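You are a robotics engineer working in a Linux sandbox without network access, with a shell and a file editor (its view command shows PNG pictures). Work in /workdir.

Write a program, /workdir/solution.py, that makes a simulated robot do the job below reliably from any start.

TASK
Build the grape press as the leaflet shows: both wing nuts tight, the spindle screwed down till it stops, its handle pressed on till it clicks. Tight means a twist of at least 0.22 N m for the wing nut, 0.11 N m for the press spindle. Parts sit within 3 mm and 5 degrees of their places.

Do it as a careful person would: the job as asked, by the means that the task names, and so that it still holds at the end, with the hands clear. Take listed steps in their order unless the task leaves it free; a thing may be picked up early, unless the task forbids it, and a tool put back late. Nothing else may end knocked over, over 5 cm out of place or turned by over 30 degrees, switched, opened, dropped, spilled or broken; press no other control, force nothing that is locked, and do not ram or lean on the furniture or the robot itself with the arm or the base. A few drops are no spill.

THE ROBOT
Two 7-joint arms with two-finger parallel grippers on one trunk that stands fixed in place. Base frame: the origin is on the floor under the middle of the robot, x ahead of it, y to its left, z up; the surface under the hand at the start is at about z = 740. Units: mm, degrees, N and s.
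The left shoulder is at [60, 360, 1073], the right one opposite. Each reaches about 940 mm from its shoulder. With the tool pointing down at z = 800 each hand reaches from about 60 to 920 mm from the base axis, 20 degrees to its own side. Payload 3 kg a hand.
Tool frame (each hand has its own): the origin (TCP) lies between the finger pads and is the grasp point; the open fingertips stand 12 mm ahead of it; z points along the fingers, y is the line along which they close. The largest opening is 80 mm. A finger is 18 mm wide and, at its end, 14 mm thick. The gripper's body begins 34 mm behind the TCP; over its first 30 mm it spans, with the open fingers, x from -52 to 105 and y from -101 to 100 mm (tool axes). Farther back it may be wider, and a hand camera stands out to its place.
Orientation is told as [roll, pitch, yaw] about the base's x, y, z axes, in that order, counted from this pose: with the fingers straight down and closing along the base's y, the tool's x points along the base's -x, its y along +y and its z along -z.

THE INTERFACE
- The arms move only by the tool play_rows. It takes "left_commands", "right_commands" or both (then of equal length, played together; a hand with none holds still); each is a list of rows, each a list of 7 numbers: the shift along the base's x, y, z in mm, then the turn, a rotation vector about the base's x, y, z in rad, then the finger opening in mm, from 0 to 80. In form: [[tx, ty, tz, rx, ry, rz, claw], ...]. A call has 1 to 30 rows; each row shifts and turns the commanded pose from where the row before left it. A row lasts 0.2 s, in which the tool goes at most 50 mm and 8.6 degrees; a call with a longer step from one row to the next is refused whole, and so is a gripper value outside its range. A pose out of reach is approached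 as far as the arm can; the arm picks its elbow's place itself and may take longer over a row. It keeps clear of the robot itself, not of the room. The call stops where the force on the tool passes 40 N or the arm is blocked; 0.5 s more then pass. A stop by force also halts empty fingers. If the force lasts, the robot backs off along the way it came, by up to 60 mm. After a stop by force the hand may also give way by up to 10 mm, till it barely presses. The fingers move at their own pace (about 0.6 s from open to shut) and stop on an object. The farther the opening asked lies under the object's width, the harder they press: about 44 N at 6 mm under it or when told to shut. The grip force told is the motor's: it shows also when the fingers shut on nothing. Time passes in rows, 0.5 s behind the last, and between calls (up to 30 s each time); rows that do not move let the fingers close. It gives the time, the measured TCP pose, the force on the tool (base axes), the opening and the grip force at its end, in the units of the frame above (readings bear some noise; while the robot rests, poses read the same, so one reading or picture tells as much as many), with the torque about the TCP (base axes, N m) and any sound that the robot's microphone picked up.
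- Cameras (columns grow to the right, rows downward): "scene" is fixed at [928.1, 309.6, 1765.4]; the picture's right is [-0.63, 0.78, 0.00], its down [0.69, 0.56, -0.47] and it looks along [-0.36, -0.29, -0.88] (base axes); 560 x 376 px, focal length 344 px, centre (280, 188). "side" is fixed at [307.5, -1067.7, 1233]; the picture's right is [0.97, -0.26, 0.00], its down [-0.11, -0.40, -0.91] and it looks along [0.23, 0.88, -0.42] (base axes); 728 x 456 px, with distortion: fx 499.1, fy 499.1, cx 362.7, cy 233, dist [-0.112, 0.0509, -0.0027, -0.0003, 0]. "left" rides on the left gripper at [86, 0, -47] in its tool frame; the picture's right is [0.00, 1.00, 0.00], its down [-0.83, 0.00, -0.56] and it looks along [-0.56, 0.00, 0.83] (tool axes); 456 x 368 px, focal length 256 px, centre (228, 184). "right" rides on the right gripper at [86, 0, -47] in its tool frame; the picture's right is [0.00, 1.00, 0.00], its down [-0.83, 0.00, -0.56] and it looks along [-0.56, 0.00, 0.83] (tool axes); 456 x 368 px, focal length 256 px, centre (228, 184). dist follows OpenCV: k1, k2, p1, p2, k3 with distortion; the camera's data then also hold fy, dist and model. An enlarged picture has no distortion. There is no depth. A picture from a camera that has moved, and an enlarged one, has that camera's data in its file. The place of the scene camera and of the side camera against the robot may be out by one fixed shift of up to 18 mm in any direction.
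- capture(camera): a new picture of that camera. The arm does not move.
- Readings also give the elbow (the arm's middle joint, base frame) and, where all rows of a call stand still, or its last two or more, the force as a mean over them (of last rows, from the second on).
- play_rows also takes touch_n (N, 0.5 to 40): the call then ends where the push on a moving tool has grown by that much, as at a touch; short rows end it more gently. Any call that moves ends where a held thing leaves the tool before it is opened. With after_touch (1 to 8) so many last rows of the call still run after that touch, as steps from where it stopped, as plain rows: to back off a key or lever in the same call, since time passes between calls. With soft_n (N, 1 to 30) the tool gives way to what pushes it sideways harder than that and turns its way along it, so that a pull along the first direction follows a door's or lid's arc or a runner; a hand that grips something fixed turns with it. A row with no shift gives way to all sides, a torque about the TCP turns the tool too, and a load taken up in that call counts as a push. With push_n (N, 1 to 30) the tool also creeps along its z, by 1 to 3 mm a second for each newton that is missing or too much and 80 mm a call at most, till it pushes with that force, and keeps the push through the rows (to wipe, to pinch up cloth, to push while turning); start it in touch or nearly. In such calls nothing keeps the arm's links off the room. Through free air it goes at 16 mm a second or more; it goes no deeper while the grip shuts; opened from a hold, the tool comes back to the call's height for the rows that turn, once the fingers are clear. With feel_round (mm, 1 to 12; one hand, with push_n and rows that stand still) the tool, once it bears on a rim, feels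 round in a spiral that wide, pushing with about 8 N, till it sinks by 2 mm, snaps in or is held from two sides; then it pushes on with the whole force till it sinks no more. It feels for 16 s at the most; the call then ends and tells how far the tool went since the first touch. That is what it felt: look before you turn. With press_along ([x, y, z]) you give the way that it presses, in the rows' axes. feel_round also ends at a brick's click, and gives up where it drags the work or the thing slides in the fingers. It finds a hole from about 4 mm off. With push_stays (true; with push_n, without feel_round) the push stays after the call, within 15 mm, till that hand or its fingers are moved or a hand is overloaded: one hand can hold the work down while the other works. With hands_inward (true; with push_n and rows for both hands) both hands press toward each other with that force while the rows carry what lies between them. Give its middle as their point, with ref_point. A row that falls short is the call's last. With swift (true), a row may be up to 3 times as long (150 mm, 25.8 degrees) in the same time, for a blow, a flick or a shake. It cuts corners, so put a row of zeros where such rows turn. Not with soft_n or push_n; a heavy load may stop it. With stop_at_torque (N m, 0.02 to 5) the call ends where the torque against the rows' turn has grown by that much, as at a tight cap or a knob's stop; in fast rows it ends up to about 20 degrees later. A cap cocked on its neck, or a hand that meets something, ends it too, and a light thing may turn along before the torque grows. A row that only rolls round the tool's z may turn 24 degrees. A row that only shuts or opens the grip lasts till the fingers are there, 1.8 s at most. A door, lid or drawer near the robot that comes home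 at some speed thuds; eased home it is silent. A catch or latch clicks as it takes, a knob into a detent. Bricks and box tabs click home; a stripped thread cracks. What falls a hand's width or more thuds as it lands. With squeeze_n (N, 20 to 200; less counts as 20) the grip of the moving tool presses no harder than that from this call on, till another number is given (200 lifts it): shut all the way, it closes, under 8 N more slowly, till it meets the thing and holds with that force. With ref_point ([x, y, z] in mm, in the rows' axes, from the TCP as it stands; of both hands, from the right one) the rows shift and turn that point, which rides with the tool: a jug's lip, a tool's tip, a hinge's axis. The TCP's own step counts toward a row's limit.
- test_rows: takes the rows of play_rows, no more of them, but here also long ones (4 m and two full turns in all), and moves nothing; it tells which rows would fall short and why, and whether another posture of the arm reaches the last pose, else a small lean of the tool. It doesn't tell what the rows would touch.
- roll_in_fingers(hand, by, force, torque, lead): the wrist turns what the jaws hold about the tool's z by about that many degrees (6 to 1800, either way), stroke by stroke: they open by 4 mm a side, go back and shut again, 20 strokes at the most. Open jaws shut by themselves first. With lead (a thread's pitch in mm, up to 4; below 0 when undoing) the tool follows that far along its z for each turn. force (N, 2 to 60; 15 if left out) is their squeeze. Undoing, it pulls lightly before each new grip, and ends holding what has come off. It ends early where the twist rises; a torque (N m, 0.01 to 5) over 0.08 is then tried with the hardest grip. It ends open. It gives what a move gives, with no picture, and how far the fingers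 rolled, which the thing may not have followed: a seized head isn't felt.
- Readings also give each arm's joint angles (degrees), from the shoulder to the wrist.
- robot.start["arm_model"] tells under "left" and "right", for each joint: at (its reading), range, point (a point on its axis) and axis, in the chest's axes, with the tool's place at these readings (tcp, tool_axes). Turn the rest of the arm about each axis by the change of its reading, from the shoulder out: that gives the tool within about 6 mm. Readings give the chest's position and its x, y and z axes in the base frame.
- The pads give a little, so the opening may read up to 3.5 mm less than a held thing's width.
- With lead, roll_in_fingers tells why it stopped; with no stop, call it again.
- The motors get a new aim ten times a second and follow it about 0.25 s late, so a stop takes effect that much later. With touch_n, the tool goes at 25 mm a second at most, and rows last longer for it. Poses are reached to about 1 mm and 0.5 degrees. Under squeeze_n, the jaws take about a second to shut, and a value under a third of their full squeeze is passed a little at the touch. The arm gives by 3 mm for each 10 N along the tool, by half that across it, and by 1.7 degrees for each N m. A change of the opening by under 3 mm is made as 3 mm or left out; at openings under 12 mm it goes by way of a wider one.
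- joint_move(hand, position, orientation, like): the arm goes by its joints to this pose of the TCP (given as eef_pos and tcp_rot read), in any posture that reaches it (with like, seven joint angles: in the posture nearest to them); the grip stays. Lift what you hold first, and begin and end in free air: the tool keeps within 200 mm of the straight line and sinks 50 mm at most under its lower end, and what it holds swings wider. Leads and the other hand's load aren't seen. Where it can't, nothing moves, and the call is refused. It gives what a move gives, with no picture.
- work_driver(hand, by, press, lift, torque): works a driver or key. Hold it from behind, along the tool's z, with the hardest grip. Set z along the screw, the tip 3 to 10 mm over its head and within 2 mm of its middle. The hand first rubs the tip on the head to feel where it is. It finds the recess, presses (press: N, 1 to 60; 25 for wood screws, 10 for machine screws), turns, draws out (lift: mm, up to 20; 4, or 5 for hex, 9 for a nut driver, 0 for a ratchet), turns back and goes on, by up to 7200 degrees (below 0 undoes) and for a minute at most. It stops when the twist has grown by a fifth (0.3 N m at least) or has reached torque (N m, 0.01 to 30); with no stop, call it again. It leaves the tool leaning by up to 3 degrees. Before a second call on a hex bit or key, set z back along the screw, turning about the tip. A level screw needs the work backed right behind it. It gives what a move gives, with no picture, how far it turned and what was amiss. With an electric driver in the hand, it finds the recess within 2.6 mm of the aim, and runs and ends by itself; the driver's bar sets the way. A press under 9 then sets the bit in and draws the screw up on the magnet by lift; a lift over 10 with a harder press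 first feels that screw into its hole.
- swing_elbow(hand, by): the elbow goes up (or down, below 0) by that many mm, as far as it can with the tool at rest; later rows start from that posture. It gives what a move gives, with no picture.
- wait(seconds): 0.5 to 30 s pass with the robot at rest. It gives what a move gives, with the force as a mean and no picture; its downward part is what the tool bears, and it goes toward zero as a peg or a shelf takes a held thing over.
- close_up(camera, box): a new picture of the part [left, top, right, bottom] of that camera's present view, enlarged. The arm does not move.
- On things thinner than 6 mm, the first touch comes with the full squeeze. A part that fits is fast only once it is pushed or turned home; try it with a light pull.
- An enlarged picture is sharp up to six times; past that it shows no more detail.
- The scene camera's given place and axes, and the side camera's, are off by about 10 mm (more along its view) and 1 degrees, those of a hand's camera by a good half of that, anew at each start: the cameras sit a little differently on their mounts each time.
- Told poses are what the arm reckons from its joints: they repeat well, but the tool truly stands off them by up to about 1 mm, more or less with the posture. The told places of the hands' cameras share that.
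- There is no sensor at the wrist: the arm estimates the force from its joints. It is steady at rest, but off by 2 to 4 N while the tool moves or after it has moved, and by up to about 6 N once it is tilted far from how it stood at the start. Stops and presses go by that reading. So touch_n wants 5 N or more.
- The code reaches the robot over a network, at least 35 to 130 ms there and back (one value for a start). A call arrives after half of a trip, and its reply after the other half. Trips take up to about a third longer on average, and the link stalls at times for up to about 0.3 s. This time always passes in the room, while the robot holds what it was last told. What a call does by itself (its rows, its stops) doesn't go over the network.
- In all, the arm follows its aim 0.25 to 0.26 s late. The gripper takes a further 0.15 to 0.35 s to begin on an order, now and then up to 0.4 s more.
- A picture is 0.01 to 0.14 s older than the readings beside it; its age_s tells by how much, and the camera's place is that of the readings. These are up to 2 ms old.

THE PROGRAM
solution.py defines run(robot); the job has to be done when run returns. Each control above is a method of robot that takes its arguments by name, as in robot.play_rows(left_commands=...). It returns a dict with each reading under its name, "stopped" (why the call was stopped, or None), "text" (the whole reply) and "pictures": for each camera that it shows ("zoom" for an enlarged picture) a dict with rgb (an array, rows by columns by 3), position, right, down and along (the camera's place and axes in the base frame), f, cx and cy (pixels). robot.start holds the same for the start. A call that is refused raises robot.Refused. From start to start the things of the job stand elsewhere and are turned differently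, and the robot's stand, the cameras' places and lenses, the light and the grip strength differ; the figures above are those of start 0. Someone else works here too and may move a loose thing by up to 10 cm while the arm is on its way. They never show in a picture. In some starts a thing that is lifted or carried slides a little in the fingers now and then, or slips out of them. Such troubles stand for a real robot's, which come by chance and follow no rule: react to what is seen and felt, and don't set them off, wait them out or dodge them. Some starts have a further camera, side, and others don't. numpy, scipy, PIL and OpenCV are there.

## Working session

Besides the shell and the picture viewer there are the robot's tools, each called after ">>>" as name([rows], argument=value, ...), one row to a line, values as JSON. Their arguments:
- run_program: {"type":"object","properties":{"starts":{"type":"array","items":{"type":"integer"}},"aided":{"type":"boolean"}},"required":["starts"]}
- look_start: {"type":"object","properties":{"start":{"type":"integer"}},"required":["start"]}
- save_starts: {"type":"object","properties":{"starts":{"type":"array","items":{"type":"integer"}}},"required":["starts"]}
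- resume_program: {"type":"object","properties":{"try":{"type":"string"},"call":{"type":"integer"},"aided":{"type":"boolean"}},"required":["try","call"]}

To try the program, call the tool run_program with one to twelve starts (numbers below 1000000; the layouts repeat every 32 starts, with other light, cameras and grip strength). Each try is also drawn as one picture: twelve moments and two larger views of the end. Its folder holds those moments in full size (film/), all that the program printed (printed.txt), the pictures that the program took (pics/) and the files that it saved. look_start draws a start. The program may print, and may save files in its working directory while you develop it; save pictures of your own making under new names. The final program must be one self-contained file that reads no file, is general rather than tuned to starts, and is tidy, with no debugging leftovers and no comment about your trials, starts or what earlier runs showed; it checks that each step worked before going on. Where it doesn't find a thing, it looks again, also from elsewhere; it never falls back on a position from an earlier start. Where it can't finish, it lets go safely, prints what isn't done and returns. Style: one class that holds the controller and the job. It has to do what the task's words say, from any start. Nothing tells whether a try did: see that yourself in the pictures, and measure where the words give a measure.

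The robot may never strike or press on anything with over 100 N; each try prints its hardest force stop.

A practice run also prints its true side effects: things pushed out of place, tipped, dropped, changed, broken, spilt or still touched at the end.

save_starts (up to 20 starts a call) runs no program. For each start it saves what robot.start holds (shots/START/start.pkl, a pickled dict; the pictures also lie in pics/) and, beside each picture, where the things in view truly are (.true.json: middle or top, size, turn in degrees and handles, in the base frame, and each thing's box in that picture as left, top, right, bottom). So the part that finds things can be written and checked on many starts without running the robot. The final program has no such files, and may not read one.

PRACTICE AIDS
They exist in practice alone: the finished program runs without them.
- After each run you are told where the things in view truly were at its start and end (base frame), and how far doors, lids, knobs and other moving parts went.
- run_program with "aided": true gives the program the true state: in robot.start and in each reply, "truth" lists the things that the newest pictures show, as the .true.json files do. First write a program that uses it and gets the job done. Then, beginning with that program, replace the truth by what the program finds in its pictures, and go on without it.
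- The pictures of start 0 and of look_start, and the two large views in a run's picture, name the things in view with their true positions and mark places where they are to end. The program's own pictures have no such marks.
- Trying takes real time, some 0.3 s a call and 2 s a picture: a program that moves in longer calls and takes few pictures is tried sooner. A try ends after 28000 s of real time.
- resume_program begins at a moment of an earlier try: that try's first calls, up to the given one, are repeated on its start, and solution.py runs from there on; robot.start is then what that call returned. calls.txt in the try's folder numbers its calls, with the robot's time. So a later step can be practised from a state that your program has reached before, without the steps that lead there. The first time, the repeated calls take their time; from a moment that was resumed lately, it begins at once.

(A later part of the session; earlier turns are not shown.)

```bash
cd /workdir && cat src/a_geom.py src/b_shapes.py
```

```text
from functools import cache
from itertools import islice
from types import SimpleNamespace as Item

import cv2
import numpy as np
from scipy import ndimage
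from scipy.spatial import ConvexHull, cKDTree
from scipy.spatial.transform import Rotation

# Rigid frames are 4 x 4 matrices; lengths are in mm, angles in degrees.


def shift(x, y=0.0, z=0.0):
    frame = np.eye(4)
    frame[:3, 3] = x if np.ndim(x) else (x, y, z)
    return frame


def spin(rotvec):
    frame = np.eye(4)
    frame[:3, :3] = Rotation.from_rotvec(rotvec).as_matrix()
    return frame


def turn(axis, degrees):
    return spin(np.radians(degrees) * np.eye(3)["xyz".index(axis)])


def inverse(frame):
    back = np.eye(4)
    back[:3, :3] = frame[:3, :3].T
    back[:3, 3] = -frame[:3, :3].T @ frame[:3, 3]
    return back


def carry(frame, points):
    return np.asarray(points, float) @ frame[:3, :3].T + frame[:3, 3]


def rotvec_of(frame):
    return Rotation.from_matrix(frame[:3, :3]).as_rotvec()


def angle_between(a, b):
    return np.degrees(np.linalg.norm(rotvec_of(a @ inverse(b))))


def gap_between(a, b):
    return np.linalg.norm(a[:3, 3] - b[:3, 3])


def tilt_of(frame):
    return np.degrees(np.arccos(np.clip(frame[2, 2], -1, 1)))


def heading(vector):
    return np.degrees(np.arctan2(vector[1], vector[0]))


def unit(vectors):
    vectors = np.asarray(vectors, float)
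    return vectors / np.sqrt(np.einsum("...i,...i", vectors, vectors) + 1e-18)[..., None]


def wrap(degrees, period=360.0):
    return (degrees + period / 2) % period - period / 2


def nudged(frame, change, pivot):
    """The frame shifted by change[:3] and turned by change[3:] (rad) about a point."""
    return shift(pivot + change[:3]) @ spin(change[3:]) @ shift(-pivot) @ frame


# Shapes are unions of convex solids.  They carry samples of the edges that a camera can
# see (place, direction and the normals of the two faces that meet there).


def edge_samples(start, end, normal_a, normal_b, spacing, soft=False, lift=0.0):
    start, end = np.asarray(start, float), np.asarray(end, float)
    length = np.linalg.norm(end - start)
    count = max(1, round(length / spacing))
    rows = np.empty((count, 15))
    rows[:, 0:3] = start + ((np.arange(count) + 0.5) / count)[:, None] * (end - start)
    rows[:, 3:] = *unit(end - start), *unit(normal_a), *unit(normal_b), soft, lift, length / count
    return rows


def solid(points, paint, spacing=3.0, drawn=True):
    hull = ConvexHull(points)
    planes = hull.equations
    edges = [np.empty((0, 15))]
    for a, neighbours in enumerate(hull.neighbors if drawn else ()):
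        for b in neighbours[neighbours > a]:
            cosine = planes[a, :3] @ planes[b, :3]
            if cosine < 0.9999:
                ends = hull.points[np.intersect1d(hull.simplices[a], hull.simplices[b])]
                edges.append(edge_samples(*ends, planes[a, :3], planes[b, :3], spacing, cosine > 0.95))
    return Item(corners=hull.points[hull.vertices], faces=hull.points[hull.simplices], paint=paint,
                planes=np.unique(np.round(planes, 4) + 0.0, axis=0), edges=np.vstack(edges))


def slab(*levels):
    """Corners of a stack of rectangles, each given as (half x, half y, z)."""
    return np.array([(i * x, j * y, z) for x, y, z in levels for i in (-1, 1) for j in (-1, 1)], float)


def lathe(*levels, sides=24):
    """Corners of a stack of circles, each given as (radius, z)."""
    angles = np.arange(sides) * 2 * np.pi / sides
    return np.vstack([np.c_[r * np.cos(angles), r * np.sin(angles), np.full(sides, z)] for r, z in levels])


def outline(corners, paint, spacing=3.0, wall=None, lift=0.0):
    """The rim of a hole in a level face; with wall, a lower rim that shows where its wall does."""
    corners = np.asarray(corners, float)
    edges = []
    for start, end in zip(corners, np.roll(corners, -1, axis=0)):
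        inward = unit(corners.mean(0) - (start + end) / 2)
        normal = (0, 0, 1) if wall is None else inward * wall + (0, 0, 1 - abs(wall))
        edges.append(edge_samples(start, end, normal, normal, spacing, lift=lift))
    return Item(corners=None, paint=paint, edges=np.vstack(edges))


def skin(pieces, spacing):
    """Points that cover the faces of the solids."""
    points = []
    for piece in pieces:
        for face in piece.faces:
            steps = int(np.linalg.norm(face - np.roll(face, 1, axis=0), axis=1).max() / spacing) + 2
            i, j = np.triu_indices(steps + 1)
            points.append(np.c_[i, j - i, steps - j] @ face / steps)
    points = np.vstack(points)
    corners = np.vstack([piece.corners for piece in pieces])
    _, first = np.unique(np.round(points / spacing), axis=0, return_index=True)
    return np.vstack([points[first], corners])


def shape(*pieces, spacing=3.0):
    solids = [piece for piece in pieces if piece.corners is not None]
    corners = np.vstack([piece.corners for piece in solids])
    middle = (corners.min(0) + corners.max(0)) / 2
    return Item(solids=solids, corners=corners, middle=middle, skin=skin(solids, spacing),
                radius=np.linalg.norm(corners - middle, axis=1).max(),
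                edges=np.vstack([piece.edges for piece in pieces]),
                paint=np.concatenate([np.full(len(piece.edges), piece.paint) for piece in pieces]),
                planes=np.vstack([piece.planes for piece in solids]),
                starts=np.cumsum([0] + [len(piece.planes) for piece in solids])[:-1])


def hidden_by(body, points, eye):
    """Which points (in the shape's frame) the shape hides from the eye."""
    normals, offsets = body.planes[:, :3], body.planes[:, 3]
    outside = points @ normals.T + offsets + 0.25
    rate = (eye - points) @ normals.T
    crossing = -outside / np.where(np.abs(rate) < 1e-6, 1e-6, rate)
    enters = np.maximum.reduceat(np.where(rate < -1e-6, crossing, 0.0), body.starts, axis=1)
    leaves = np.minimum.reduceat(np.where(rate < -1e-6, 1.0, crossing), body.starts, axis=1)
    return (np.maximum(enters, 0) < np.minimum(leaves, 1)).any(axis=1)


def depth_in(body, points):
    """How deep points (in the shape's frame) lie inside the shape; below zero outside it."""
    outside = points @ body.planes[:, :3].T + body.planes[:, 3]
    return -np.maximum.reduceat(outside, body.starts, axis=1).min(axis=1)


# The things of the job.  Each has its origin in the middle of its foot and z up.

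PAPER, OAK, RED, IRON, BROWN, STEEL, BENCH, ANY = range(8)
BENCH_Z = 740.0
ROD_Y, ROD_STEP, ROD_TOP = 98.0, 114.5, 183.0
PLATEAU_Z, SOCKET_RADIUS, SOCKET_FLOOR = 63.7, 50.0, 42.0
RACK_FLOOR = 12.0


def base_shape():
    pieces = [solid(slab((59.7, 119.8, 16.5), (59.7, 119.8, 34.5)), OAK, 5),
              solid(lathe((72, 34.5), (81, 44), (81, 53)), RED, drawn=False),
              solid(lathe((67.8, 44), (67.8, PLATEAU_Z), sides=8), RED, drawn=False),
              solid(slab((4, 5, 27), (4, 5, 40)) + (-108, 0, 0), RED, drawn=False),
              solid(slab((16, 5, 37), (16, 5, 47)) + (-94, 0, 0), RED, drawn=False),
              outline(lathe((81, 53.3), sides=64), RED, 5), outline(lathe((76.9, 53.3), sides=64), RED, 5),
              outline(lathe((67.8, PLATEAU_Z), sides=8), RED)]
    for side in (-1, 1):
        rod = (0, side * ROD_Y, 0)
        pieces += [solid(slab((84.7, 19.7, 0), (84.7, 19.7, 16.5)) + (0, side * 90, 0), OAK, 5),
                   solid(lathe((8, 34.5), (8, ROD_STEP)) + rod, ANY),
                   solid(lathe((4, ROD_STEP), (4, ROD_TOP - 1.4), (2.8, ROD_TOP)) + rod, ANY, 2)]
    mouth = slab((8.3, 16.3, PLATEAU_Z))[[0, 1, 3, 2]] + (SOCKET_RADIUS, 0, 0)
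    return shape(*pieces, *[outline(carry(turn("z", 22.5 + 45 * k), mouth), RED) for k in range(8)], spacing=4)


def hoop_shape():
    segment = lathe((55.8, 0), (55.8, 16), (60, 0), (60, 16), sides=30).reshape(4, 30, 3)[:, :2].reshape(-1, 3)
    pieces = [solid(carry(turn("z", 12 * k), segment), IRON, drawn=False) for k in range(30)]
    for radius, outward in ((59.9, 1), (55.8, -1)):
        for z, up in ((0.2, -1), (15.8, 1)):
            ring = lathe((radius, z), sides=96)
            edges = [edge_samples(a, b, (0, 0, up), outward * (a + b) * (1, 1, 0), 4)
                     for a, b in zip(ring, np.roll(ring, -1, axis=0))]
            pieces.append(Item(corners=None, paint=IRON, edges=np.vstack(edges)))
    return shape(*pieces, *[solid(slab((4, 11.8, 0.5), (4, 11.8, 15.2)) + (0, side * 70, 0), IRON, 2) for side in (-1, 1)])


def nut_shape():
    wing = [(7, 1.5), (13.7, 4.5), (19.1, 11.2), (19.1, 17.9), (15.1, 21.1), (10.8, 19), (6.5, 11)]
    return shape(solid(lathe((9, 0), (7.5, 12)), STEEL, 1.5), outline(lathe((4.3, 12)), STEEL),
                 *[solid([(side * x, y, z) for x, z in wing for y in (-2, 2)], STEEL, 1.5) for side in (-1, 1)], spacing=2)


def handle_shape():
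    pieces = [solid(lathe((12, 0), (12, 18), (10, 20)), RED, 2)]
    for side in (-1, 1):
        arm = shift(0, 0, 11.7) @ turn("y", 90 * side)
        pieces += [solid(carry(arm, lathe((3.8, 10), (3.8, 42))), RED, 2),
                   solid(carry(arm, lathe((3.8, 42), (7, 45), (7, 52), (3.8, 55))), RED, 2)]
    return shape(*pieces)


def leaflet_shape():
    sheet = carry(turn("y", 29), slab((0.6, 210, 0), (0.6, 210, 300)))
    behind = [(x, y, z) for x, z in ((2, 0), (190, 0), (147, 261)) for y in (-209, 209)]
    return shape(solid(sheet, PAPER, 10), solid(behind, PAPER, drawn=False), spacing=8)


SHAPES = {
    "base": base_shape(),
    "leaflet": leaflet_shape(),
    "rack": shape(solid(slab((98, 63, 0), (98, 63, RACK_FLOOR)), BROWN, 5),
                  *[solid(slab((99, 5, RACK_FLOOR), (99, 5, 27.5)) + (0, y, 0), BROWN, 5) for y in (-53, -27, 27, 53)], spacing=4),
    "stand": shape(solid(slab((34.8, 34.8, 0), (34.8, 34.8, 12.2)), BROWN), solid(lathe((14, 12.2), (14, 39.5)), BROWN, 2),
                   outline(lathe((8.9, 39.5)), BROWN), outline(lathe((7.5, 38)), BROWN, wall=0.5, lift=1.5)),
    "stave": shape(solid(slab((13.6, 5.6, 0), (15, 7, 1.4), (15, 7, 79)), OAK, 2),
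                   solid(slab((15, 3, 79), (15, 3, 90), (12, 1.4, 95)), OAK, 2)),
    "ram": shape(solid(lathe((39, 0), (41, 2), (41, 12), sides=40), OAK), solid(lathe((16, 12), (11, 22)), OAK),
                 solid(lathe((11, 22), (11, 74)), OAK), solid(lathe((12, 74), (12, 82)), STEEL)),
    "hoop": hoop_shape(),
    "sleeve": shape(solid(lathe((10.5, 0), (11.5, 1), (11.5, 35), (10.5, 36)), RED, 2), outline(lathe((5.8, 36)), RED),
                    outline(lathe((4.6, 34.8)), RED, wall=0.5, lift=1.2)),
    "beam": shape(solid(slab((116, 17, 0), (116, 17, 18)), OAK), solid(lathe((13.2, 18), (13.2, 24)), ANY),
                  outline(lathe((8.8, 24)), ANY), *[outline(lathe((4.7, 18)) + (x, 0, 0), ANY) for x in (-ROD_Y, ROD_Y)]),
    "nut": nut_shape(),
    "spindle": shape(solid(lathe((6.7, 0), (6.7, 58)), STEEL, 2), solid(lathe((13.5, 58), (13.5, 74)), STEEL, 2),
                     solid(lathe((5, 74), (5, 86)), STEEL, 2)),
    "handle": handle_shape(),
}
COUNTS = {"stave": 8, "sleeve": 2, "nut": 2}
FIXTURES = ("base", "leaflet", "rack", "stand")
```

```bash
cd /workdir && cat src/c_vision.py
```

```text
# Pictures.  Colours are judged against the bench top, so that light and colour cast drop out.

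THIRDS = np.full(3, 1 / 3, np.float32)


def ramp(values, low, high):
    return np.clip((values - low) / (high - low), 0, 1)


def tones(rgb):
    """Log brightness, redness and blueness of colours."""
    return cv2.transform(np.log(rgb + np.float32(6)), np.float32([THIRDS, (1, -1, 0), (0, -1, 1)]))


def smoothed(rgb, blur):
    return cv2.GaussianBlur(rgb, (0, 0), blur)


def bench_tint(pictures):
    """Redness and blueness of the bench top: the commonest bright colour."""
    pixels = np.vstack([tones(smoothed(picture["rgb"], 1.5)[::3, ::3]).reshape(-1, 3) for picture in pictures])
    pixels = pixels[pixels[:, 0] > np.percentile(pixels[:, 0], 40), 1:]
    tint = np.median(pixels, axis=0)
    for width in (0.1, 0.06, 0.04, 0.04):
        tint = np.average(pixels, 0, np.exp(-((pixels - tint) ** 2).sum(axis=1) / width ** 2 / 2) + 1e-12)
    return tint.astype(np.float32)


def paint_likeness(paint, tone):
    """From 0 to 1, how well tones (relative to the bench top) agree with a kind of surface."""
    light, red, blue = tone[..., 0], tone[..., 1], tone[..., 2]
    if paint == RED:
        return ramp(red + 0.3 * np.clip(blue, -0.3, 0.1), 0.36, 0.52)
    if paint == OAK:
        return ramp(red, 0.08, 0.18) * ramp(-blue, 0.08, 0.18) * ramp(-red, -0.7, -0.55)
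    if paint == BROWN:
        return ramp(red, 0.12, 0.22) * ramp(blue, -0.28, -0.18) * ramp(-red, -0.7, -0.55) * ramp(-light, 0.1, 0.3)
    if paint == IRON:
        return ramp(-light, 0.6, 0.95) * ramp(-red, -0.22, -0.12)
    if paint == STEEL:
        return ramp(-red, -0.16, -0.08) * ramp(blue, -0.16, -0.08)
    if paint == PAPER:
        return ramp(blue - red, 0.04, 0.1) * ramp(light, -0.6, -0.4)
    if paint == BENCH:
        return ramp(-np.hypot(red, blue), -0.14, -0.08) * ramp(light, -0.8, -0.6)
    return np.ones_like(light)


def steel_sheen(tone):
    return ramp(tone[..., 2] - tone[..., 1], 0.05, 0.11)


def make_view(picture, tint, mount):
    """A picture with its camera's frame; mount corrects the frame that the robot tells."""
    told = np.eye(4)
    told[:3] = np.column_stack([picture[key] for key in ("right", "down", "along", "position")])
    told[:3, :3] = Rotation.from_matrix(told[:3, :3]).as_matrix()
    rgb = np.ascontiguousarray(picture["rgb"], np.uint8)
    light = np.percentile(tones(rgb[::4, ::4])[..., 0], 70)
    return Item(rgb=rgb, told=told, frame=told @ mount, f=picture["f"], bench=np.float32([light, *tint]),
                centre=np.array([picture["cx"], picture["cy"]]) - 0.5, size=np.array(rgb.shape[1::-1]), screens=[])


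def project(view, points):
    """Pixels and depths of points."""
    local = (np.asarray(points) - view.frame[:3, 3]) @ view.frame[:3, :3]
    depth = np.maximum(local[..., 2], 1e-3)
    return view.centre + view.f * local[..., :2] / depth[..., None], depth


def on_level(view, pixels, z):
    """Where the rays through pixels meet the level z."""
    pixels = np.atleast_2d(pixels)
    rays = np.c_[(pixels - view.centre) / view.f, np.ones(len(pixels))] @ view.frame[:3, :3].T
    return view.frame[:3, 3] + rays * ((z - view.frame[2, 3]) / np.minimum(rays[:, 2:], -1e-3))


def in_picture(view, pixels, border=0):
    inside = (pixels >= border) & (pixels <= view.size - 1 - border)
    return inside[..., 0] & inside[..., 1]


def unhidden(view, points, things):
    """Which points none of the things, given as (shape, frame), hides from the camera."""
    free = np.ones(len(points), bool)
    eye = view.frame[:3, 3]
    middles = np.reshape([frame[:3, :3] @ body.middle + frame[:3, 3] for body, frame in things], (-1, 3)) - eye
    beside = (middles ** 2).sum(axis=1)[:, None] - (middles @ unit(points - eye).T) ** 2
    crossed = beside < np.array([body.radius ** 2 for body, _ in things])[:, None]
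    for k in np.flatnonzero(crossed.any(axis=1)):
        near, back = free & crossed[k], inverse(things[k][1])
        free[near] = ~hidden_by(things[k][0], carry(back, points[near]), carry(back, eye))
    return free


def visible_edges(view, body, frame, others, most):
    """The edge samples of a shape that a view shows, with their outward normals in the picture."""
    edges = body.edges
    sight = unit(carry(inverse(frame), view.frame[:3, 3]) - edges[:, :3])
    faces_a, faces_b = (edges[:, 6:9] * sight).sum(axis=1) > 0, (edges[:, 9:12] * sight).sum(axis=1) > 0
    rim = faces_a != faces_b
    points = carry(frame, edges[:, :3])
    pixels, depth = project(view, points)
    index = np.flatnonzero((rim | (faces_a & faces_b & (edges[:, 12] == 0))) & in_picture(view, pixels, 3))
    share = max(1.0, len(index) / most)
    index = index[np.arange(0, len(index) - 0.5, share).astype(int)]
    probes = points[index] + edges[index, 13:14] * frame[:3, 2]
    index = index[unhidden(view, probes, [(body, frame), *others, *view.screens])]
    points, pixels, depth, edges = points[index], pixels[index], depth[index], edges[index]
    along = project(view, points + 0.1 * edges[:, 3:6] @ frame[:3, :3].T)[0] - pixels
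    outward = project(view, points + 0.1 * (edges[:, 6:9] + edges[:, 9:12]) @ frame[:3, :3].T)[0] - pixels
    normals = unit(along[:, ::-1] * (1, -1))
    normals *= np.where((normals * outward).sum(axis=1) < 0, -1, 1)[:, None]
    scale = depth / view.f
    length = share * edges[:, 14] * np.minimum(np.linalg.norm(along, axis=1) * scale * 10, 1)
    return Item(points=points, pixels=pixels, normals=normals, scale=scale, rim=rim[index], paint=body.paint[index],
                length=length * np.where(rim[index], 1.0, 0.6))


def edge_candidates(view, seen, reach):
    """For each sample, the offsets (mm) and strengths of the four best edges along its normal."""
    reach_px = reach / np.median(seen.scale)
    blur = 0.9 if reach_px < 16 else 1.6 if reach_px < 40 else 3.0
    step = blur * 0.7
    half = max(int(reach_px / step), 1) + 5
    steps = (np.arange(-half, half + 1) * step).astype(np.float32)
    line = seen.pixels[:, None] + steps[None, :, None] * seen.normals[:, None]
    aside = seen.normals[:, None, ::-1] * (1.6 * blur, -1.6 * blur)
    low = np.maximum(seen.pixels.min(axis=0) - steps[-1] - 5 * blur, 0).astype(int)
    high = (seen.pixels.max(axis=0) + steps[-1] + 5 * blur).astype(int) + 2
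    picture = smoothed(view.rgb[low[1]:high[1], low[0]:high[0]], blur)
    rgb = sum(cv2.remap(picture, (line - low + k * aside).astype(np.float32), None, cv2.INTER_LINEAR,
                        borderMode=cv2.BORDER_REPLICATE) / np.float32(3) for k in (-1, 0, 1))
    change = (rgb[:, 2:] - rgb[:, :-2]) * np.exp(-np.float32([view.bench[1], 0, view.bench[2]]))
    slope = np.sqrt(np.abs(6 * (change * change) @ THIRDS - 5 * (change @ THIRDS) ** 2))
    before, peak, after = slope[:, 2:-4], slope[:, 3:-3], slope[:, 4:-2]
    contrast = peak / (rgb[:, 4:-4] @ THIRDS + 15)
    tone = tones(rgb) - view.bench
    inner, outer = tone[:, 1:-7], tone[:, 7:-1]
    strength = np.where((peak > before) & (peak >= after), contrast ** 2 / (contrast ** 2 + 0.05 ** 2), 0)
    for paint in np.unique(seen.paint):
        gloss = 0.7 * ramp(-np.median(seen.scale), -0.3, -0.15) if paint == RED else 0.0
        strength[seen.paint == paint] *= np.maximum(paint_likeness(paint, inner[seen.paint == paint]), gloss)
    strength *= 1 - 0.8 * steel_sheen(outer) * (seen.rim & (seen.paint == STEEL))[:, None]
    offset = steps[4:-4] + step * np.clip((after - before) / (2 * (2 * peak - before - after) + 1e-9), -0.5, 0.5)
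    best = np.argsort(-strength, axis=1)[:, :4]
    return np.take_along_axis(offset, best, 1) * seen.scale[:, None], np.take_along_axis(strength, best, 1)


def edge_evidence(views, body, frame, reach, others, pivot, most):
    """Edge candidates of all views, and how each sample's offset follows a change of the
    thing's frame (six columns) and of the camera's mount (six more)."""
    parts = []
    for view in views:
        seen = visible_edges(view, body, frame, others, most)
        if len(seen.points) < 3:
            continue
        local = carry(inverse(view.frame), seen.points)
        pull = np.c_[seen.normals, -(seen.normals * local[:, :2]).sum(axis=1) / local[:, 2]]
        world = pull @ view.frame[:3, :3].T
        rates = np.c_[world, np.cross(seen.points - pivot, world), -pull, -np.cross(local, pull)]
        parts.append((*edge_candidates(view, seen, reach), rates, seen.length, seen.scale))
    if not parts:
        return None
    return Item(**dict(zip(("offsets", "strengths", "rates", "length", "scale"), map(np.concatenate, zip(*parts)))))


def agreement(evidence, moved, width):
    """Share of the edge length that has an edge of the picture close by."""
    widths = np.hypot(width, 0.6 * evidence.scale)
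    match = [strength * np.exp(-np.float32((offset - moved) / widths) ** 2 / 2)
             for offset, strength in zip(evidence.offsets.T, evidence.strengths.T)]
    return np.max(match, axis=0) @ evidence.length / evidence.length.sum()


def fit(views, body, frame, freedom, reach, others=(), pivot=None, mount_freedom=None, most=500):
    """Lays a shape's edges on the pictures' edges.  The rows of freedom are the motions that are
    allowed, each of its likely size.  Gives the frame, the agreement and the edge length seen."""
    pivot = carry(frame, body.middle) if pivot is None else pivot
    basis = np.c_[freedom, np.zeros((len(freedom), 6))]
    if mount_freedom is not None:
        basis = np.r_[basis, np.c_[np.zeros((6, 6)), np.diag(mount_freedom)]]
    cameras = [view.frame for view in views]
    state, now, dice = np.zeros(len(basis)), frame, np.random.default_rng(0)
    stages = [reach * 0.5 ** k for k in range(6) if reach * 0.5 ** k > 1.6] + [1.4, 1.2]
    for stage, span in enumerate(stages):
        evidence = edge_evidence(views, body, now, span, others, pivot + state @ basis[:, :3], most)
        if evidence is None:
            return Item(frame=frame, score=0.0, length=0.0)
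        rates = evidence.rates @ basis.T
        weight = evidence.length / 10 / (0.3 ** 2 + (0.5 * evidence.scale) ** 2)
        step = np.zeros(len(basis))
        if stage == 0 and span > 2.5:
            few = slice(None, None, len(rates) // 300 + 1)
            sample = Item(**{key: value[few] for key, value in vars(evidence).items()})
            for spread, width in ((1.0, 0.25 * span), (0.35, 0.15 * span)):
                trials = step + np.r_[np.zeros((1, len(basis))), spread * dice.normal(size=(400, len(basis)))]
                step = trials[np.argmax(agreement(sample, trials @ rates[few].T, width) - 0.004 * (trials ** 2).sum(axis=1))]
        for width in np.array([0.3, 0.25, 0.2, 0.2]) * span:
            misses = evidence.offsets - (rates @ step)[:, None]
            match = evidence.strengths * np.exp(-(misses / np.hypot(width, 0.6 * evidence.scale)[:, None]) ** 2 / 2)
            match *= (weight / (match.sum(axis=1) + 0.25))[:, None]
            normal = rates.T @ (rates * match.sum(axis=1)[:, None]) + np.eye(len(basis))
            step = np.linalg.solve(normal, rates.T @ (match * evidence.offsets).sum(axis=1) - state)
        state = state + step
        change = state @ basis
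        now = nudged(frame, change[:6], pivot)
        for view, camera in zip(views, cameras):
            view.frame = nudged(camera, np.r_[camera[:3, :3] @ change[6:9], camera[:3, :3] @ change[9:]], camera[:3, 3])
    return Item(frame=now, score=agreement(evidence, rates @ step, 0.5), length=evidence.length.sum())


def track(views, body, frame, freedom, others, pivot=None):
    """A fit of a thing that is most likely where it was thought to be, but may have shifted."""
    near = fit(views, body, frame, 0.25 * freedom, 2.2, others, pivot)
    far = fit(views, body, frame, freedom, 8, others, pivot)
    return far if far.score > near.score + 0.08 else near


def freedom(slide, lift, swivel, lean, axes=np.eye(4)):
    """Likely motions along x and y, along z, about z and about x and y of the axes (mm, degrees)."""
    sizes = np.r_[np.broadcast_to(slide, 2), lift, np.radians(np.broadcast_to(lean, 2)), np.radians(swivel)]
    return (np.kron(np.eye(2), axes[:3, :3].T) * sizes[:, None])[sizes > 0]


def mosaic(view, tiles):
    """One view of twice the size from a view and its four enlarged quarters."""
    width, height = view.size
    rgb = cv2.resize(view.rgb, None, fx=2, fy=2)
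    for tile, (left, top) in zip(tiles, ((0, 0), (0, height), (width, 0), (width, height))):
        part = rgb[top:top + height, left:left + width]
        part[:] = np.clip(tile.rgb * (part.mean(axis=(0, 1)) / tile.rgb.mean(axis=(0, 1))), 0, 255)
    return Item(**{**vars(view), "rgb": rgb, "f": 2 * view.f, "centre": 2 * view.centre + 0.5, "size": 2 * view.size})


def calibrate(views, base):
    """Fits the base's frame together with the mount of the camera that took the views, and corrects these."""
    for reach, slack in ((36, 1.0), (18, 0.6), (6, 0.3), (2, 0.15)):
        found = fit(views, SHAPES["base"], base, freedom(16 * slack, 0.7 * (reach < 3), 5 * slack, 0), reach,
                    mount_freedom=slack * np.array([5, 5, 10, 0.012, 0.012, 0.012]))
        base = found.frame
    return found
```

```bash
cd /workdir && cat src/d_detect.py src/e_arm.py
```

```text
# Finding things.  For each kind of surface the views vote on a grid of cells; shapes are then
# searched for in the grid and proven by their edges.


# The least score that proves a thing of each kind.
PROOF = {"rack": 0.28, "stand": 0.33, "stave": 0.42, "ram": 0.38, "hoop": 0.38, "sleeve": 0.28,
         "beam": 0.33, "nut": 0.42, "spindle": 0.28, "handle": 0.38}


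def paint_map(view, paint, things, bench):
    """At low resolution: how much each pixel looks like the paint (0 to 255), up to which height over the
    bench known things fill it (255 where it tells nothing), and the weight of its vote under that height."""
    scale = min(1.0, 260 / view.f)
    tone = tones(smoothed(cv2.resize(view.rgb, None, fx=scale, fy=scale, interpolation=cv2.INTER_AREA), 0.6)) - view.bench
    like = paint_likeness(paint, tone)
    if paint == STEEL:
        dark = cv2.morphologyEx(tone[..., 0].copy(), cv2.MORPH_BLACKHAT, np.ones((19, 19)))
        like *= np.maximum(0.4 * ramp(dark, 0.2, 0.4), steel_sheen(tone))
    ceiling = np.zeros(like.shape, np.uint8)
    if paint not in (OAK, PAPER, BENCH):
        coarse = np.mgrid[2:like.shape[1]:4, 2:like.shape[0]:4].T / scale
        beyond = inside_by(bench, on_level(view, coarse.reshape(-1, 2), BENCH_Z)) < 0
        ceiling = cv2.resize(np.uint8(255 * beyond).reshape(coarse.shape[:2]), like.shape[::-1], interpolation=cv2.INTER_NEAREST)
    outlines, filled = [], np.zeros_like(ceiling)
    for body, frame in [*things, *view.screens]:
        for piece in body.solids:
            corners = carry(frame, piece.corners)
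            pixels, depth = project(view, corners)
            alike = piece.paint in (paint, ANY, PAPER) or paint == BROWN or (paint, piece.paint) == (STEEL, IRON)
            if depth.min() > 5:
                outlines.append((255 if alike else min(int(corners[:, 2].max() - BENCH_Z) + 3, 254), pixels))
    for height, pixels in sorted(outlines, key=lambda entry: entry[0]):
        hull = cv2.convexHull(np.round((pixels + 0.5) * scale - 0.5).astype(np.int32))
        cv2.fillConvexPoly(filled, hull, height)
        cv2.polylines(filled, [hull], True, height, 3)
    ceiling = np.maximum(ceiling, filled)
    like = np.uint8(255 * like * (ceiling < 255))
    return np.dstack([like, ceiling, np.maximum(like, np.where(ceiling < 255, np.uint8(70), np.uint8(15)))]), scale


def paint_grid(views, paint, things, bench, low, high, pitch):
    """For the cells of a box, the share of the views in which they look like the paint."""
    size = np.maximum(np.ceil((np.subtract(high, low)) / pitch), 1).astype(int)
    origin = np.add(low, pitch / 2)
    votes, voters = np.zeros((2, *size[::-1]), np.uint16)
    for view in views:
        picture, scale = paint_map(view, paint, things, bench)
        lens = np.eye(3)
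        lens[:2] = np.c_[np.eye(2) * view.f, view.centre + 0.5] * scale - [(0, 0, 0.5)] * 2
        to_pixels = lens @ (inverse(view.frame) @ shift(origin) @ np.diag([pitch, pitch, pitch, 1]))[:3]
        for level in range(size[2]):
            plane = np.c_[to_pixels[:, :2], to_pixels[:, 3] + level * to_pixels[:, 2]]
            like, ceiling, weight = cv2.split(cv2.warpPerspective(picture, plane, size[:2], borderValue=(0, 255, 0),
                                                                  flags=cv2.INTER_NEAREST | cv2.WARP_INVERSE_MAP))
            height = int(np.clip(origin[2] + level * pitch - BENCH_Z, 0, 254))
            votes[level] += like
            voters[level] += cv2.max(weight, cv2.inRange(ceiling, 0, height))
    return Item(cells=votes / (voters + np.float32(255)), origin=origin, pitch=pitch)


def grid_values(grid, points):
    cells = (points - grid.origin) / grid.pitch
    return ndimage.map_coordinates(grid.cells, np.moveaxis(cells, -1, 0)[::-1], order=1, mode="grid-constant")


def bench_top(views, base):
    """The lowest and the highest corner (x, y) of the bench top that the base stands on."""
    low = base[:3, 3] - (500, 800, 3)
    grid = paint_grid(views, BENCH, [], None, low, low + (1100, 1600, 6), 6)
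    gain, spans = grid.cells[0].T - 0.5, [slice(None), slice(None)]
    for axis in (0, 1, 0, 1):
        total = np.cumsum(gain[:, spans[1]].sum(axis=1) if axis == 0 else gain[spans[0]].sum(axis=0))
        middle = int((base[axis, 3] - low[axis]) / grid.pitch)
        spans[axis] = slice(total[:middle].argmin() + 1, middle + total[middle:].argmax() + 1)
    return low[:2] + grid.pitch * np.array([[span.start for span in spans], [span.stop for span in spans]])


def find_leaflet(views, base):
    """The leaflet as a list of one or none, from the front of its paper-coloured footprint."""
    low = base[:3, 3] - (0, 800, 0)
    grid = paint_grid(views, PAPER, [(SHAPES["base"], base)], None, low, low + (560, 1600, 4), 4)
    y, x = np.mgrid[-60:61, -60:61] * 4.0
    best, found = 0.35, []
    for yaw in range(-40, 41):
        local = carry(turn("z", -yaw), np.dstack([x, y, 0 * x]))
        inside = np.minimum(local[..., 0], 210 - np.abs(local[..., 1]))
        kernel = np.sign(inside) * (np.abs(inside) < 18) * (local[..., 0] < 70)
        scores = cv2.filter2D(grid.cells[0], -1, kernel / (kernel > 0).sum(), borderType=cv2.BORDER_REPLICATE)
        _, score, _, cell = cv2.minMaxLoc(scores)
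        if score > best:
            frame = shift(*(grid.origin[:2] + 4 * np.array(cell)), BENCH_Z) @ turn("z", yaw)
            best, found = score, [Item(kind="leaflet", frame=frame, resting=True, score=score)]
    return found


def inside_by(bench, points):
    """How far points lie inside the bench top's edges."""
    inside = np.minimum(points[..., :2] - bench[0], bench[1] - points[..., :2])
    return np.minimum(inside[..., 0], inside[..., 1])


@cache
def probes_of(kind):
    """Points in a shape and in a shell round it, and the frames in which it can rest on a level."""
    body, dice = SHAPES[kind], np.random.default_rng(0)
    width = np.clip(body.radius / 6, 7, 30)
    points = dice.uniform(body.corners.min(0) - width, body.corners.max(0) + width, (12000, 3))
    depth = np.concatenate([depth_in(body, part) for part in np.array_split(points, 12)])
    inner, shell = points[depth > 0], points[(depth > -width) & (depth < -0.4 * width)]
    planes = np.unique(np.round(ConvexHull(body.corners).equations, 4) + 0.0, axis=0)
    heights = -(planes[:, :3] @ inner.mean(0) + planes[:, 3])
    feet = inner.mean(0) + planes[:, :3] * heights[:, None]
    rests = {}
    for plane in planes[(feet @ planes[:, :3].T + planes[:, 3]).max(axis=1) < 0.03]:
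        rest = shift(0, 0, -plane[3]) @ spin(Rotation.align_vectors([(0, 0, -1)], [plane[:3]])[0].as_rotvec())
        rests.setdefault((round(tilt_of(rest) / 8), round(np.ptp(carry(rest, body.corners)[:, 2]) / 2)), rest)
    return Item(inner=inner[:70], shell=shell[:90], rests=np.array([np.eye(4)] if kind in FIXTURES else list(rests.values())))


def search_grid(grid, kind, seeds, rest):
    """Up to three unlike frames of a shape through some seeds that fill the grid well, with their scores.
    With a rest, the shape lies so on the bench; without, anyhow."""
    body, probes, dice = SHAPES[kind], probes_of(kind), np.random.default_rng(1)
    if rest is None:
        turns = Rotation.from_quat(dice.normal(size=(1200, 4)))
    else:
        turns = Rotation.from_euler("z", dice.uniform(0, 2 * np.pi, 1200 if kind in FIXTURES else 400)) * Rotation.from_matrix(rest[:3, :3])
    places = dice.choice(seeds, len(turns)) - turns.apply(dice.choice(probes.inner, len(turns)) - body.middle)
    if rest is not None:
        places[:, 2] = BENCH_Z + carry(rest, body.middle)[2]
    points = np.vstack([probes.inner, probes.shell]) - body.middle
    weights = np.r_[np.full(len(probes.inner), 1 / len(probes.inner)), np.full(len(probes.shell), -0.7 / len(probes.shell))]

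    def score():
        spots = points @ turns.as_matrix().transpose(0, 2, 1) + places[:, None]
        return grid_values(grid, spots) @ weights - 0.03 * np.maximum(BENCH_Z - spots[:, :len(probes.inner), 2].min(axis=1), 0)

    best = np.argsort(-score())[:16 if rest is None else 6]
    for spread in (1.0, 0.8, 0.6, 0.4, 0.3, 0.2, 0.1):
        change = spread * dice.normal(size=(len(best), 14, 6)) * (1 if rest is None else (1, 1, 0, 0, 0, 1))
        change[:, 0] = 0
        change, parents = change.reshape(-1, 6), np.repeat(best, 14)
        places, turns = places[parents] + 1.6 * grid.pitch * change[:, :3], Rotation.from_rotvec(0.25 * change[:, 3:]) * turns[parents]
        scores = score()
        best = scores.reshape(-1, 14).argmax(axis=1) + 14 * np.arange(len(best))
    results = []
    for k in sorted(best, key=lambda k: -scores[k]):
        frame = shift(places[k]) @ spin(turns[k].as_rotvec()) @ shift(-body.middle)
        if all(depth_in(body, carry(inverse(other) @ frame, probes.inner)).min() < -1.3 * grid.pitch for other, _ in results):
            results.append((frame, scores[k]))
    return results[:3]


def best_views(views, points, count):
    """The views that show some points most finely."""
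    def fineness(view):
        pixels, depths = project(view, points)
        return np.mean(view.f / depths * (in_picture(view, pixels) & unhidden(view, points, view.screens)))
    ranks = [fineness(view) for view in views]
    return [views[k] for k in np.argsort(ranks)[::-1][:count] if ranks[k] > 0]


def placed(things, but=None):
    return [(SHAPES[thing.kind], thing.frame) for thing in things if thing is not but]


def middle_of(thing):
    return carry(thing.frame, SHAPES[thing.kind].middle)


def near_to(thing, points, margin):
    """Which points lie in a thing or within a margin of it."""
    body = SHAPES[thing.kind]
    near = (points - middle_of(thing)) ** 2 @ np.ones(3) < (body.radius + margin) ** 2
    for part in np.array_split(np.flatnonzero(near), near.sum() // 2000 + 1):
        near[part] = depth_in(body, carry(inverse(thing.frame), points[part])) > -margin
    return near


def prove(views, thing, reach, others, most=500):
    """The thing fitted to the edges of the views, with a score for how well they bear it out."""
    body, free = SHAPES[thing.kind], not thing.resting
    swivel = np.clip(35 * reach / body.radius, 1, 14)
    found = fit(views, body, thing.frame, freedom(reach / 2, reach / 2 * free, swivel, swivel * free), reach, others, most=most)
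    return Item(kind=thing.kind, frame=found.frame, resting=thing.resting, score=found.score * min(1.0, found.length / body.radius / 6))


def merit(thing):
    """The score, with credit for a plain rest and for explaining much."""
    return thing.score + 0.06 * thing.resting + 0.1 * np.log(SHAPES[thing.kind].radius)


def lookalikes(thing):
    """Other ways in which a thing could lie and look nearly the same."""
    changes = {"stave": [nudged(np.eye(4), np.radians([0, 0, 0, 0, 180, 0]), SHAPES["stave"].middle)],
               "beam": [shift(step) for step in (-14, -7, 7, 14)],
               "spindle": [shift(0, 0, step) for step in (-6, -3, 3, 6)]}.get(thing.kind, [])
    others = [Item(**{**vars(thing), "frame": thing.frame @ change}) for change in changes]
    for other in others * thing.resting:
        other.frame[2, 3] += BENCH_Z - carry(other.frame, SHAPES[thing.kind].corners)[:, 2].min()
    raised = [Item(kind=thing.kind, frame=shift(0, 0, RACK_FLOOR) @ other.frame, resting=False) for other in [thing, *others]]
    return others + raised * (thing.resting and thing.kind == "stave")


def guesses_at(grid, kinds, seeds):
    """Likely things through the seeds, best first."""
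    guesses = [Item(kind=kind, frame=frame, resting=rest is not None, score=score) for kind in kinds
               for rest in [*probes_of(kind).rests, *[None] * (kind not in FIXTURES)]
               for frame, score in search_grid(grid, kind, seeds, rest)]
    guesses.sort(key=lambda guess: -merit(guess) - 0.1 * (tilt_of(guess.frame) < 1))
    return [guess for guess in guesses if guess.score > max(0.15, 0.6 * guesses[0].score)][:10]


def identify(views, grid, kinds, seeds, others):
    """The thing that explains some seeds of the grid best, or None."""
    proofs = []
    for guess in guesses_at(grid, kinds, seeds):
        near = best_views(views, carry(guess.frame, probes_of(guess.kind).inner[:12]), 8)
        proofs.append((prove(near[::2], guess, 2.2 * grid.pitch, others, 120), near))
        if len(proofs) > 3 and max(proof.score for proof, _ in proofs) < 0.1:
            break
    proofs = sorted((entry for entry in proofs if entry[0].score > 0.15), key=lambda entry: -merit(entry[0]))[:3]
    proofs = [prove(near, thing, 4, others, 250) for proof, near in proofs for thing in [proof, *lookalikes(proof)]]
    return max((proof for proof in proofs if proof.score > PROOF[proof.kind]), key=merit, default=None)


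def find_things(views, wanted, known, bench, low, high):
    """Looks for the wanted kinds (a list, with repeats) in a box that holds the known things too."""
    found, wanted, pitch = [], list(wanted), 3
    for paint in sorted({SHAPES[kind].solids[0].paint for kind in wanted}):
        grid = paint_grid(views, paint, placed(known + found), bench, low, high, pitch)
        cells = np.argwhere(grid.cells > 0.2)
        points = grid.origin + pitch * cells[:, ::-1]
        for thing in known + found:
            grid.cells[tuple(cells[near_to(thing, points, 2)].T)] = 0
        seeds = (ndimage.uniform_filter(grid.cells, 3) - 0.25 * ndimage.uniform_filter(grid.cells, 15))[tuple(cells.T)]
        misses = 0
        while misses < 12 and seeds.max(initial=0) > 0.2:
            kinds = sorted({kind for kind in wanted if SHAPES[kind].solids[0].paint == paint})
            if not kinds:
                break
            seed = points[seeds.argmax()]
            around = np.linalg.norm(points - seed, axis=1) < 1.5 * pitch
            thing = identify(views, grid, kinds, points[around & (seeds > 0.5 * seeds.max())], placed(known + found))
            seeds[np.linalg.norm(points - seed, axis=1) < 7 * pitch] = 0
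            if thing:
                found.append(thing)
                wanted.remove(thing.kind)
                grid.cells[tuple(cells[near_to(thing, points, 4)].T)] = 0
                seeds[near_to(thing, points, 14)] = 0
            else:
                misses += 1
    return found


# The hand and the arm.

DOWN = np.diag([-1.0, 1.0, -1.0, 1.0])
HANDS = ("left", "right")
SIDE = {"left": 1, "right": -1}
CAMERA, SIGHT = np.array([86.0, 0, -47]), np.array([-0.56, 0, 0.83])


def tool_frame(position, yaw=0.0, pitch=0.0):
    """The tool with its fingers down, pitched and then turned about the upright."""
    return shift(position) @ turn("z", yaw) @ turn("y", pitch) @ DOWN


def tool_for_camera(position, yaw, pitch):
    """The tool's frame that puts its camera at a place."""
    return tool_frame(position, yaw, pitch) @ shift(-CAMERA)


def tool_for_sight(target, distance, yaw, pitch):
    """The tool's frame whose camera looks at a point from a distance."""
    return tool_frame(target, yaw, pitch) @ shift(-CAMERA - distance * SIGHT)


def hand_boxes(opening):
    """The hand as boxes in the tool's frame: lowest and highest corner of each."""
    half = opening / 2
    finger = [((-9, half, -7), (9, half + 14.5, 11.8)), ((-10, half + 2, -16), (10, half + 20, -7)),
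              ((-11, half + 2, -35), (11, half + 26.5, -16))]
    other = [((low[0], -high[1], low[2]), (high[0], -low[1], high[2])) for low, high in finger]
    body = [((-20, -101, -64), (20, 101, -34)), ((-32, -104, -130), (32, 104, -64)), ((-52, -16, -84), (-20, 16, -44)),
            ((73, -14, -85), (110, 14, -48)), ((30, -7, -100), (73, 7, -68)), ((-52, -92, -160), (62, 92, -108)),
            ((-65, -65, -270), (65, 65, -160))]
    return np.array(finger + other + body, float)


def finger_shapes():
    """What one finger hides from the hand's camera, for each side, with the jaws shut."""
    pad = [(x, y, z) for x in (-9.5, 9.5) for y in (0.3, 15) for z in (-7, 11.5)]
    root = [(x, y, z) for x in (-11, 11) for y, z in ((3, -7), (15, -7), (10, -35), (27, -35), (27, -24))]
    return {side: shape(*[solid(np.multiply(part, (1, side, 1)), ANY, drawn=False) for part in (pad, root)], spacing=20)
            for side in (-1, 1)}


FINGERS = finger_shapes()


def box_distance(points, boxes):
    """Distance of the nearest point to each box; below zero inside it."""
    beyond = np.abs(points[:, None] - boxes.mean(axis=1)) - (boxes[:, 1] - boxes[:, 0]) / 2
    return (np.linalg.norm(np.maximum(beyond, 0), axis=2) + np.minimum(beyond.max(axis=2), 0)).min(axis=0, initial=999)


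def box_corners(boxes):
    choice = np.array([(i, j, k) for i in (0, 1) for j in (0, 1) for k in (0, 1)])
    return boxes[:, choice, np.arange(3)]


def arm_of(model, chest):
    tool = shift(np.add(model["tcp"], chest))
    tool[:3, :3] = Rotation.from_matrix(np.transpose(model["tool_axes"])).as_matrix()
    points = np.add(model["point"], chest)
    return Item(at=np.radians(model["at"]), limits=np.radians(model["range"]), points=points, axes=unit(model["axis"]),
                tool=tool, shoulder=points[0])


def arm_pose(arm, joints):
    """At these joint angles (rad): the tool's frame, its Jacobian (in 300 mm and rad), and the joints' points and axes."""
    turns = Rotation.from_rotvec(arm.axes * (joints - arm.at)[:, None]).as_matrix()
    rotation, offset, axes, points = np.eye(3), np.zeros(3), [], []
    for point, axis, step in zip(arm.points, arm.axes, turns):
        axes.append(rotation @ axis)
        points.append(rotation @ point + offset)
        rotation = rotation @ step
        offset = points[-1] - rotation @ point
    frame = shift(rotation @ arm.tool[:3, 3] + offset)
    frame[:3, :3] = rotation @ arm.tool[:3, :3]
    return frame, np.r_[np.cross(axes, frame[:3, 3] - points).T / 300, np.transpose(axes)], points, axes


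def lean_and_yaw(frame):
    """The tool's orientation as a yaw followed by a lean about a level axis (rotation vector)."""
    axis = np.cross((0, 0, -1), frame[:3, 2])
    lean = unit(axis) * np.arctan2(np.linalg.norm(axis), -frame[2, 2])
    return lean, heading(-(spin(-lean) @ frame)[:3, 0])


def bearing(arm, frame):
    """Direction from the shoulder to the wrist."""
    return heading(carry(frame, (0, 0, -207)) - arm.shoulder)


def posture_for(arm, side, frame, margin=6.0):
    """Joint angles (rad) of an easy posture that reaches the frame, or None."""
    if np.linalg.norm(carry(frame, (0, 0, -207)) - arm.shoulder) > 810:
        return None
    toward = bearing(arm, frame)
    roll = wrap(side * (lean_and_yaw(frame)[1] - toward) + 45) - 45
    joints = np.radians([-side * toward, 20, 0, 110, 0, 50, roll])
    low, high = arm.limits[:, 0] + np.radians(margin), arm.limits[:, 1] - np.radians(margin)
    low[3] = np.radians(31)
    for _ in range(40):
        joints = np.clip(joints, low, high)
        now, jacobian = arm_pose(arm, joints)[:2]
        miss = np.r_[(frame[:3, 3] - now[:3, 3]) / 300, rotvec_of(frame @ inverse(now))]
        if np.abs(miss).max() < 0.002:
            return joints
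        step = jacobian.T @ np.linalg.solve(jacobian @ jacobian.T + 0.001 * np.eye(6), miss)
        joints = joints + step / max(1, np.abs(step).max() / 0.4)
    return None


def path(start, end, stride, yaw_near=0.0, arm=None):
    """Frames from start to end, at most a stride and 8 degrees apart: in a straight line, or on an arc
    round an arm's shoulder.  Of the ways to turn, the change of yaw nearest to yaw_near is taken."""
    centre, sweep = (arm.shoulder, wrap(bearing(arm, end) - bearing(arm, start))) if arm else (np.zeros(3), 0.0)
    end = nudged(end, np.radians([0, 0, 0, 0, 0, -sweep]), centre)
    (lean_a, yaw_a), (lean_b, yaw_b) = lean_and_yaw(start), lean_and_yaw(end)
    yaw = yaw_near + wrap(yaw_b - yaw_a - yaw_near)

    def frame_at(t):
        frame = tool_frame((0, 0, 0), yaw_a + t * yaw)
        frame = shift(start[:3, 3] + t * (end[:3, 3] - start[:3, 3])) @ spin(lean_a + t * (lean_b - lean_a)) @ frame
        return nudged(frame, np.radians([0, 0, 0, 0, 0, t * sweep]), centre)

    samples = [frame_at(t) for t in np.linspace(0, 1, 9)]
    pace = max(max(gap_between(a, b) / stride, angle_between(a, b) / 8) for a, b in zip(samples, samples[1:]))
    count = max(1, int(np.ceil(8 * pace)))
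    return [frame_at(k / count) for k in range(1, count + 1)]


def rows_of(start, frames, opening):
    return [[*map(float, b[:3, 3] - a[:3, 3]), *map(float, rotvec_of(b @ inverse(a))), float(opening)]
            for a, b in zip([start] + frames, frames)]
```

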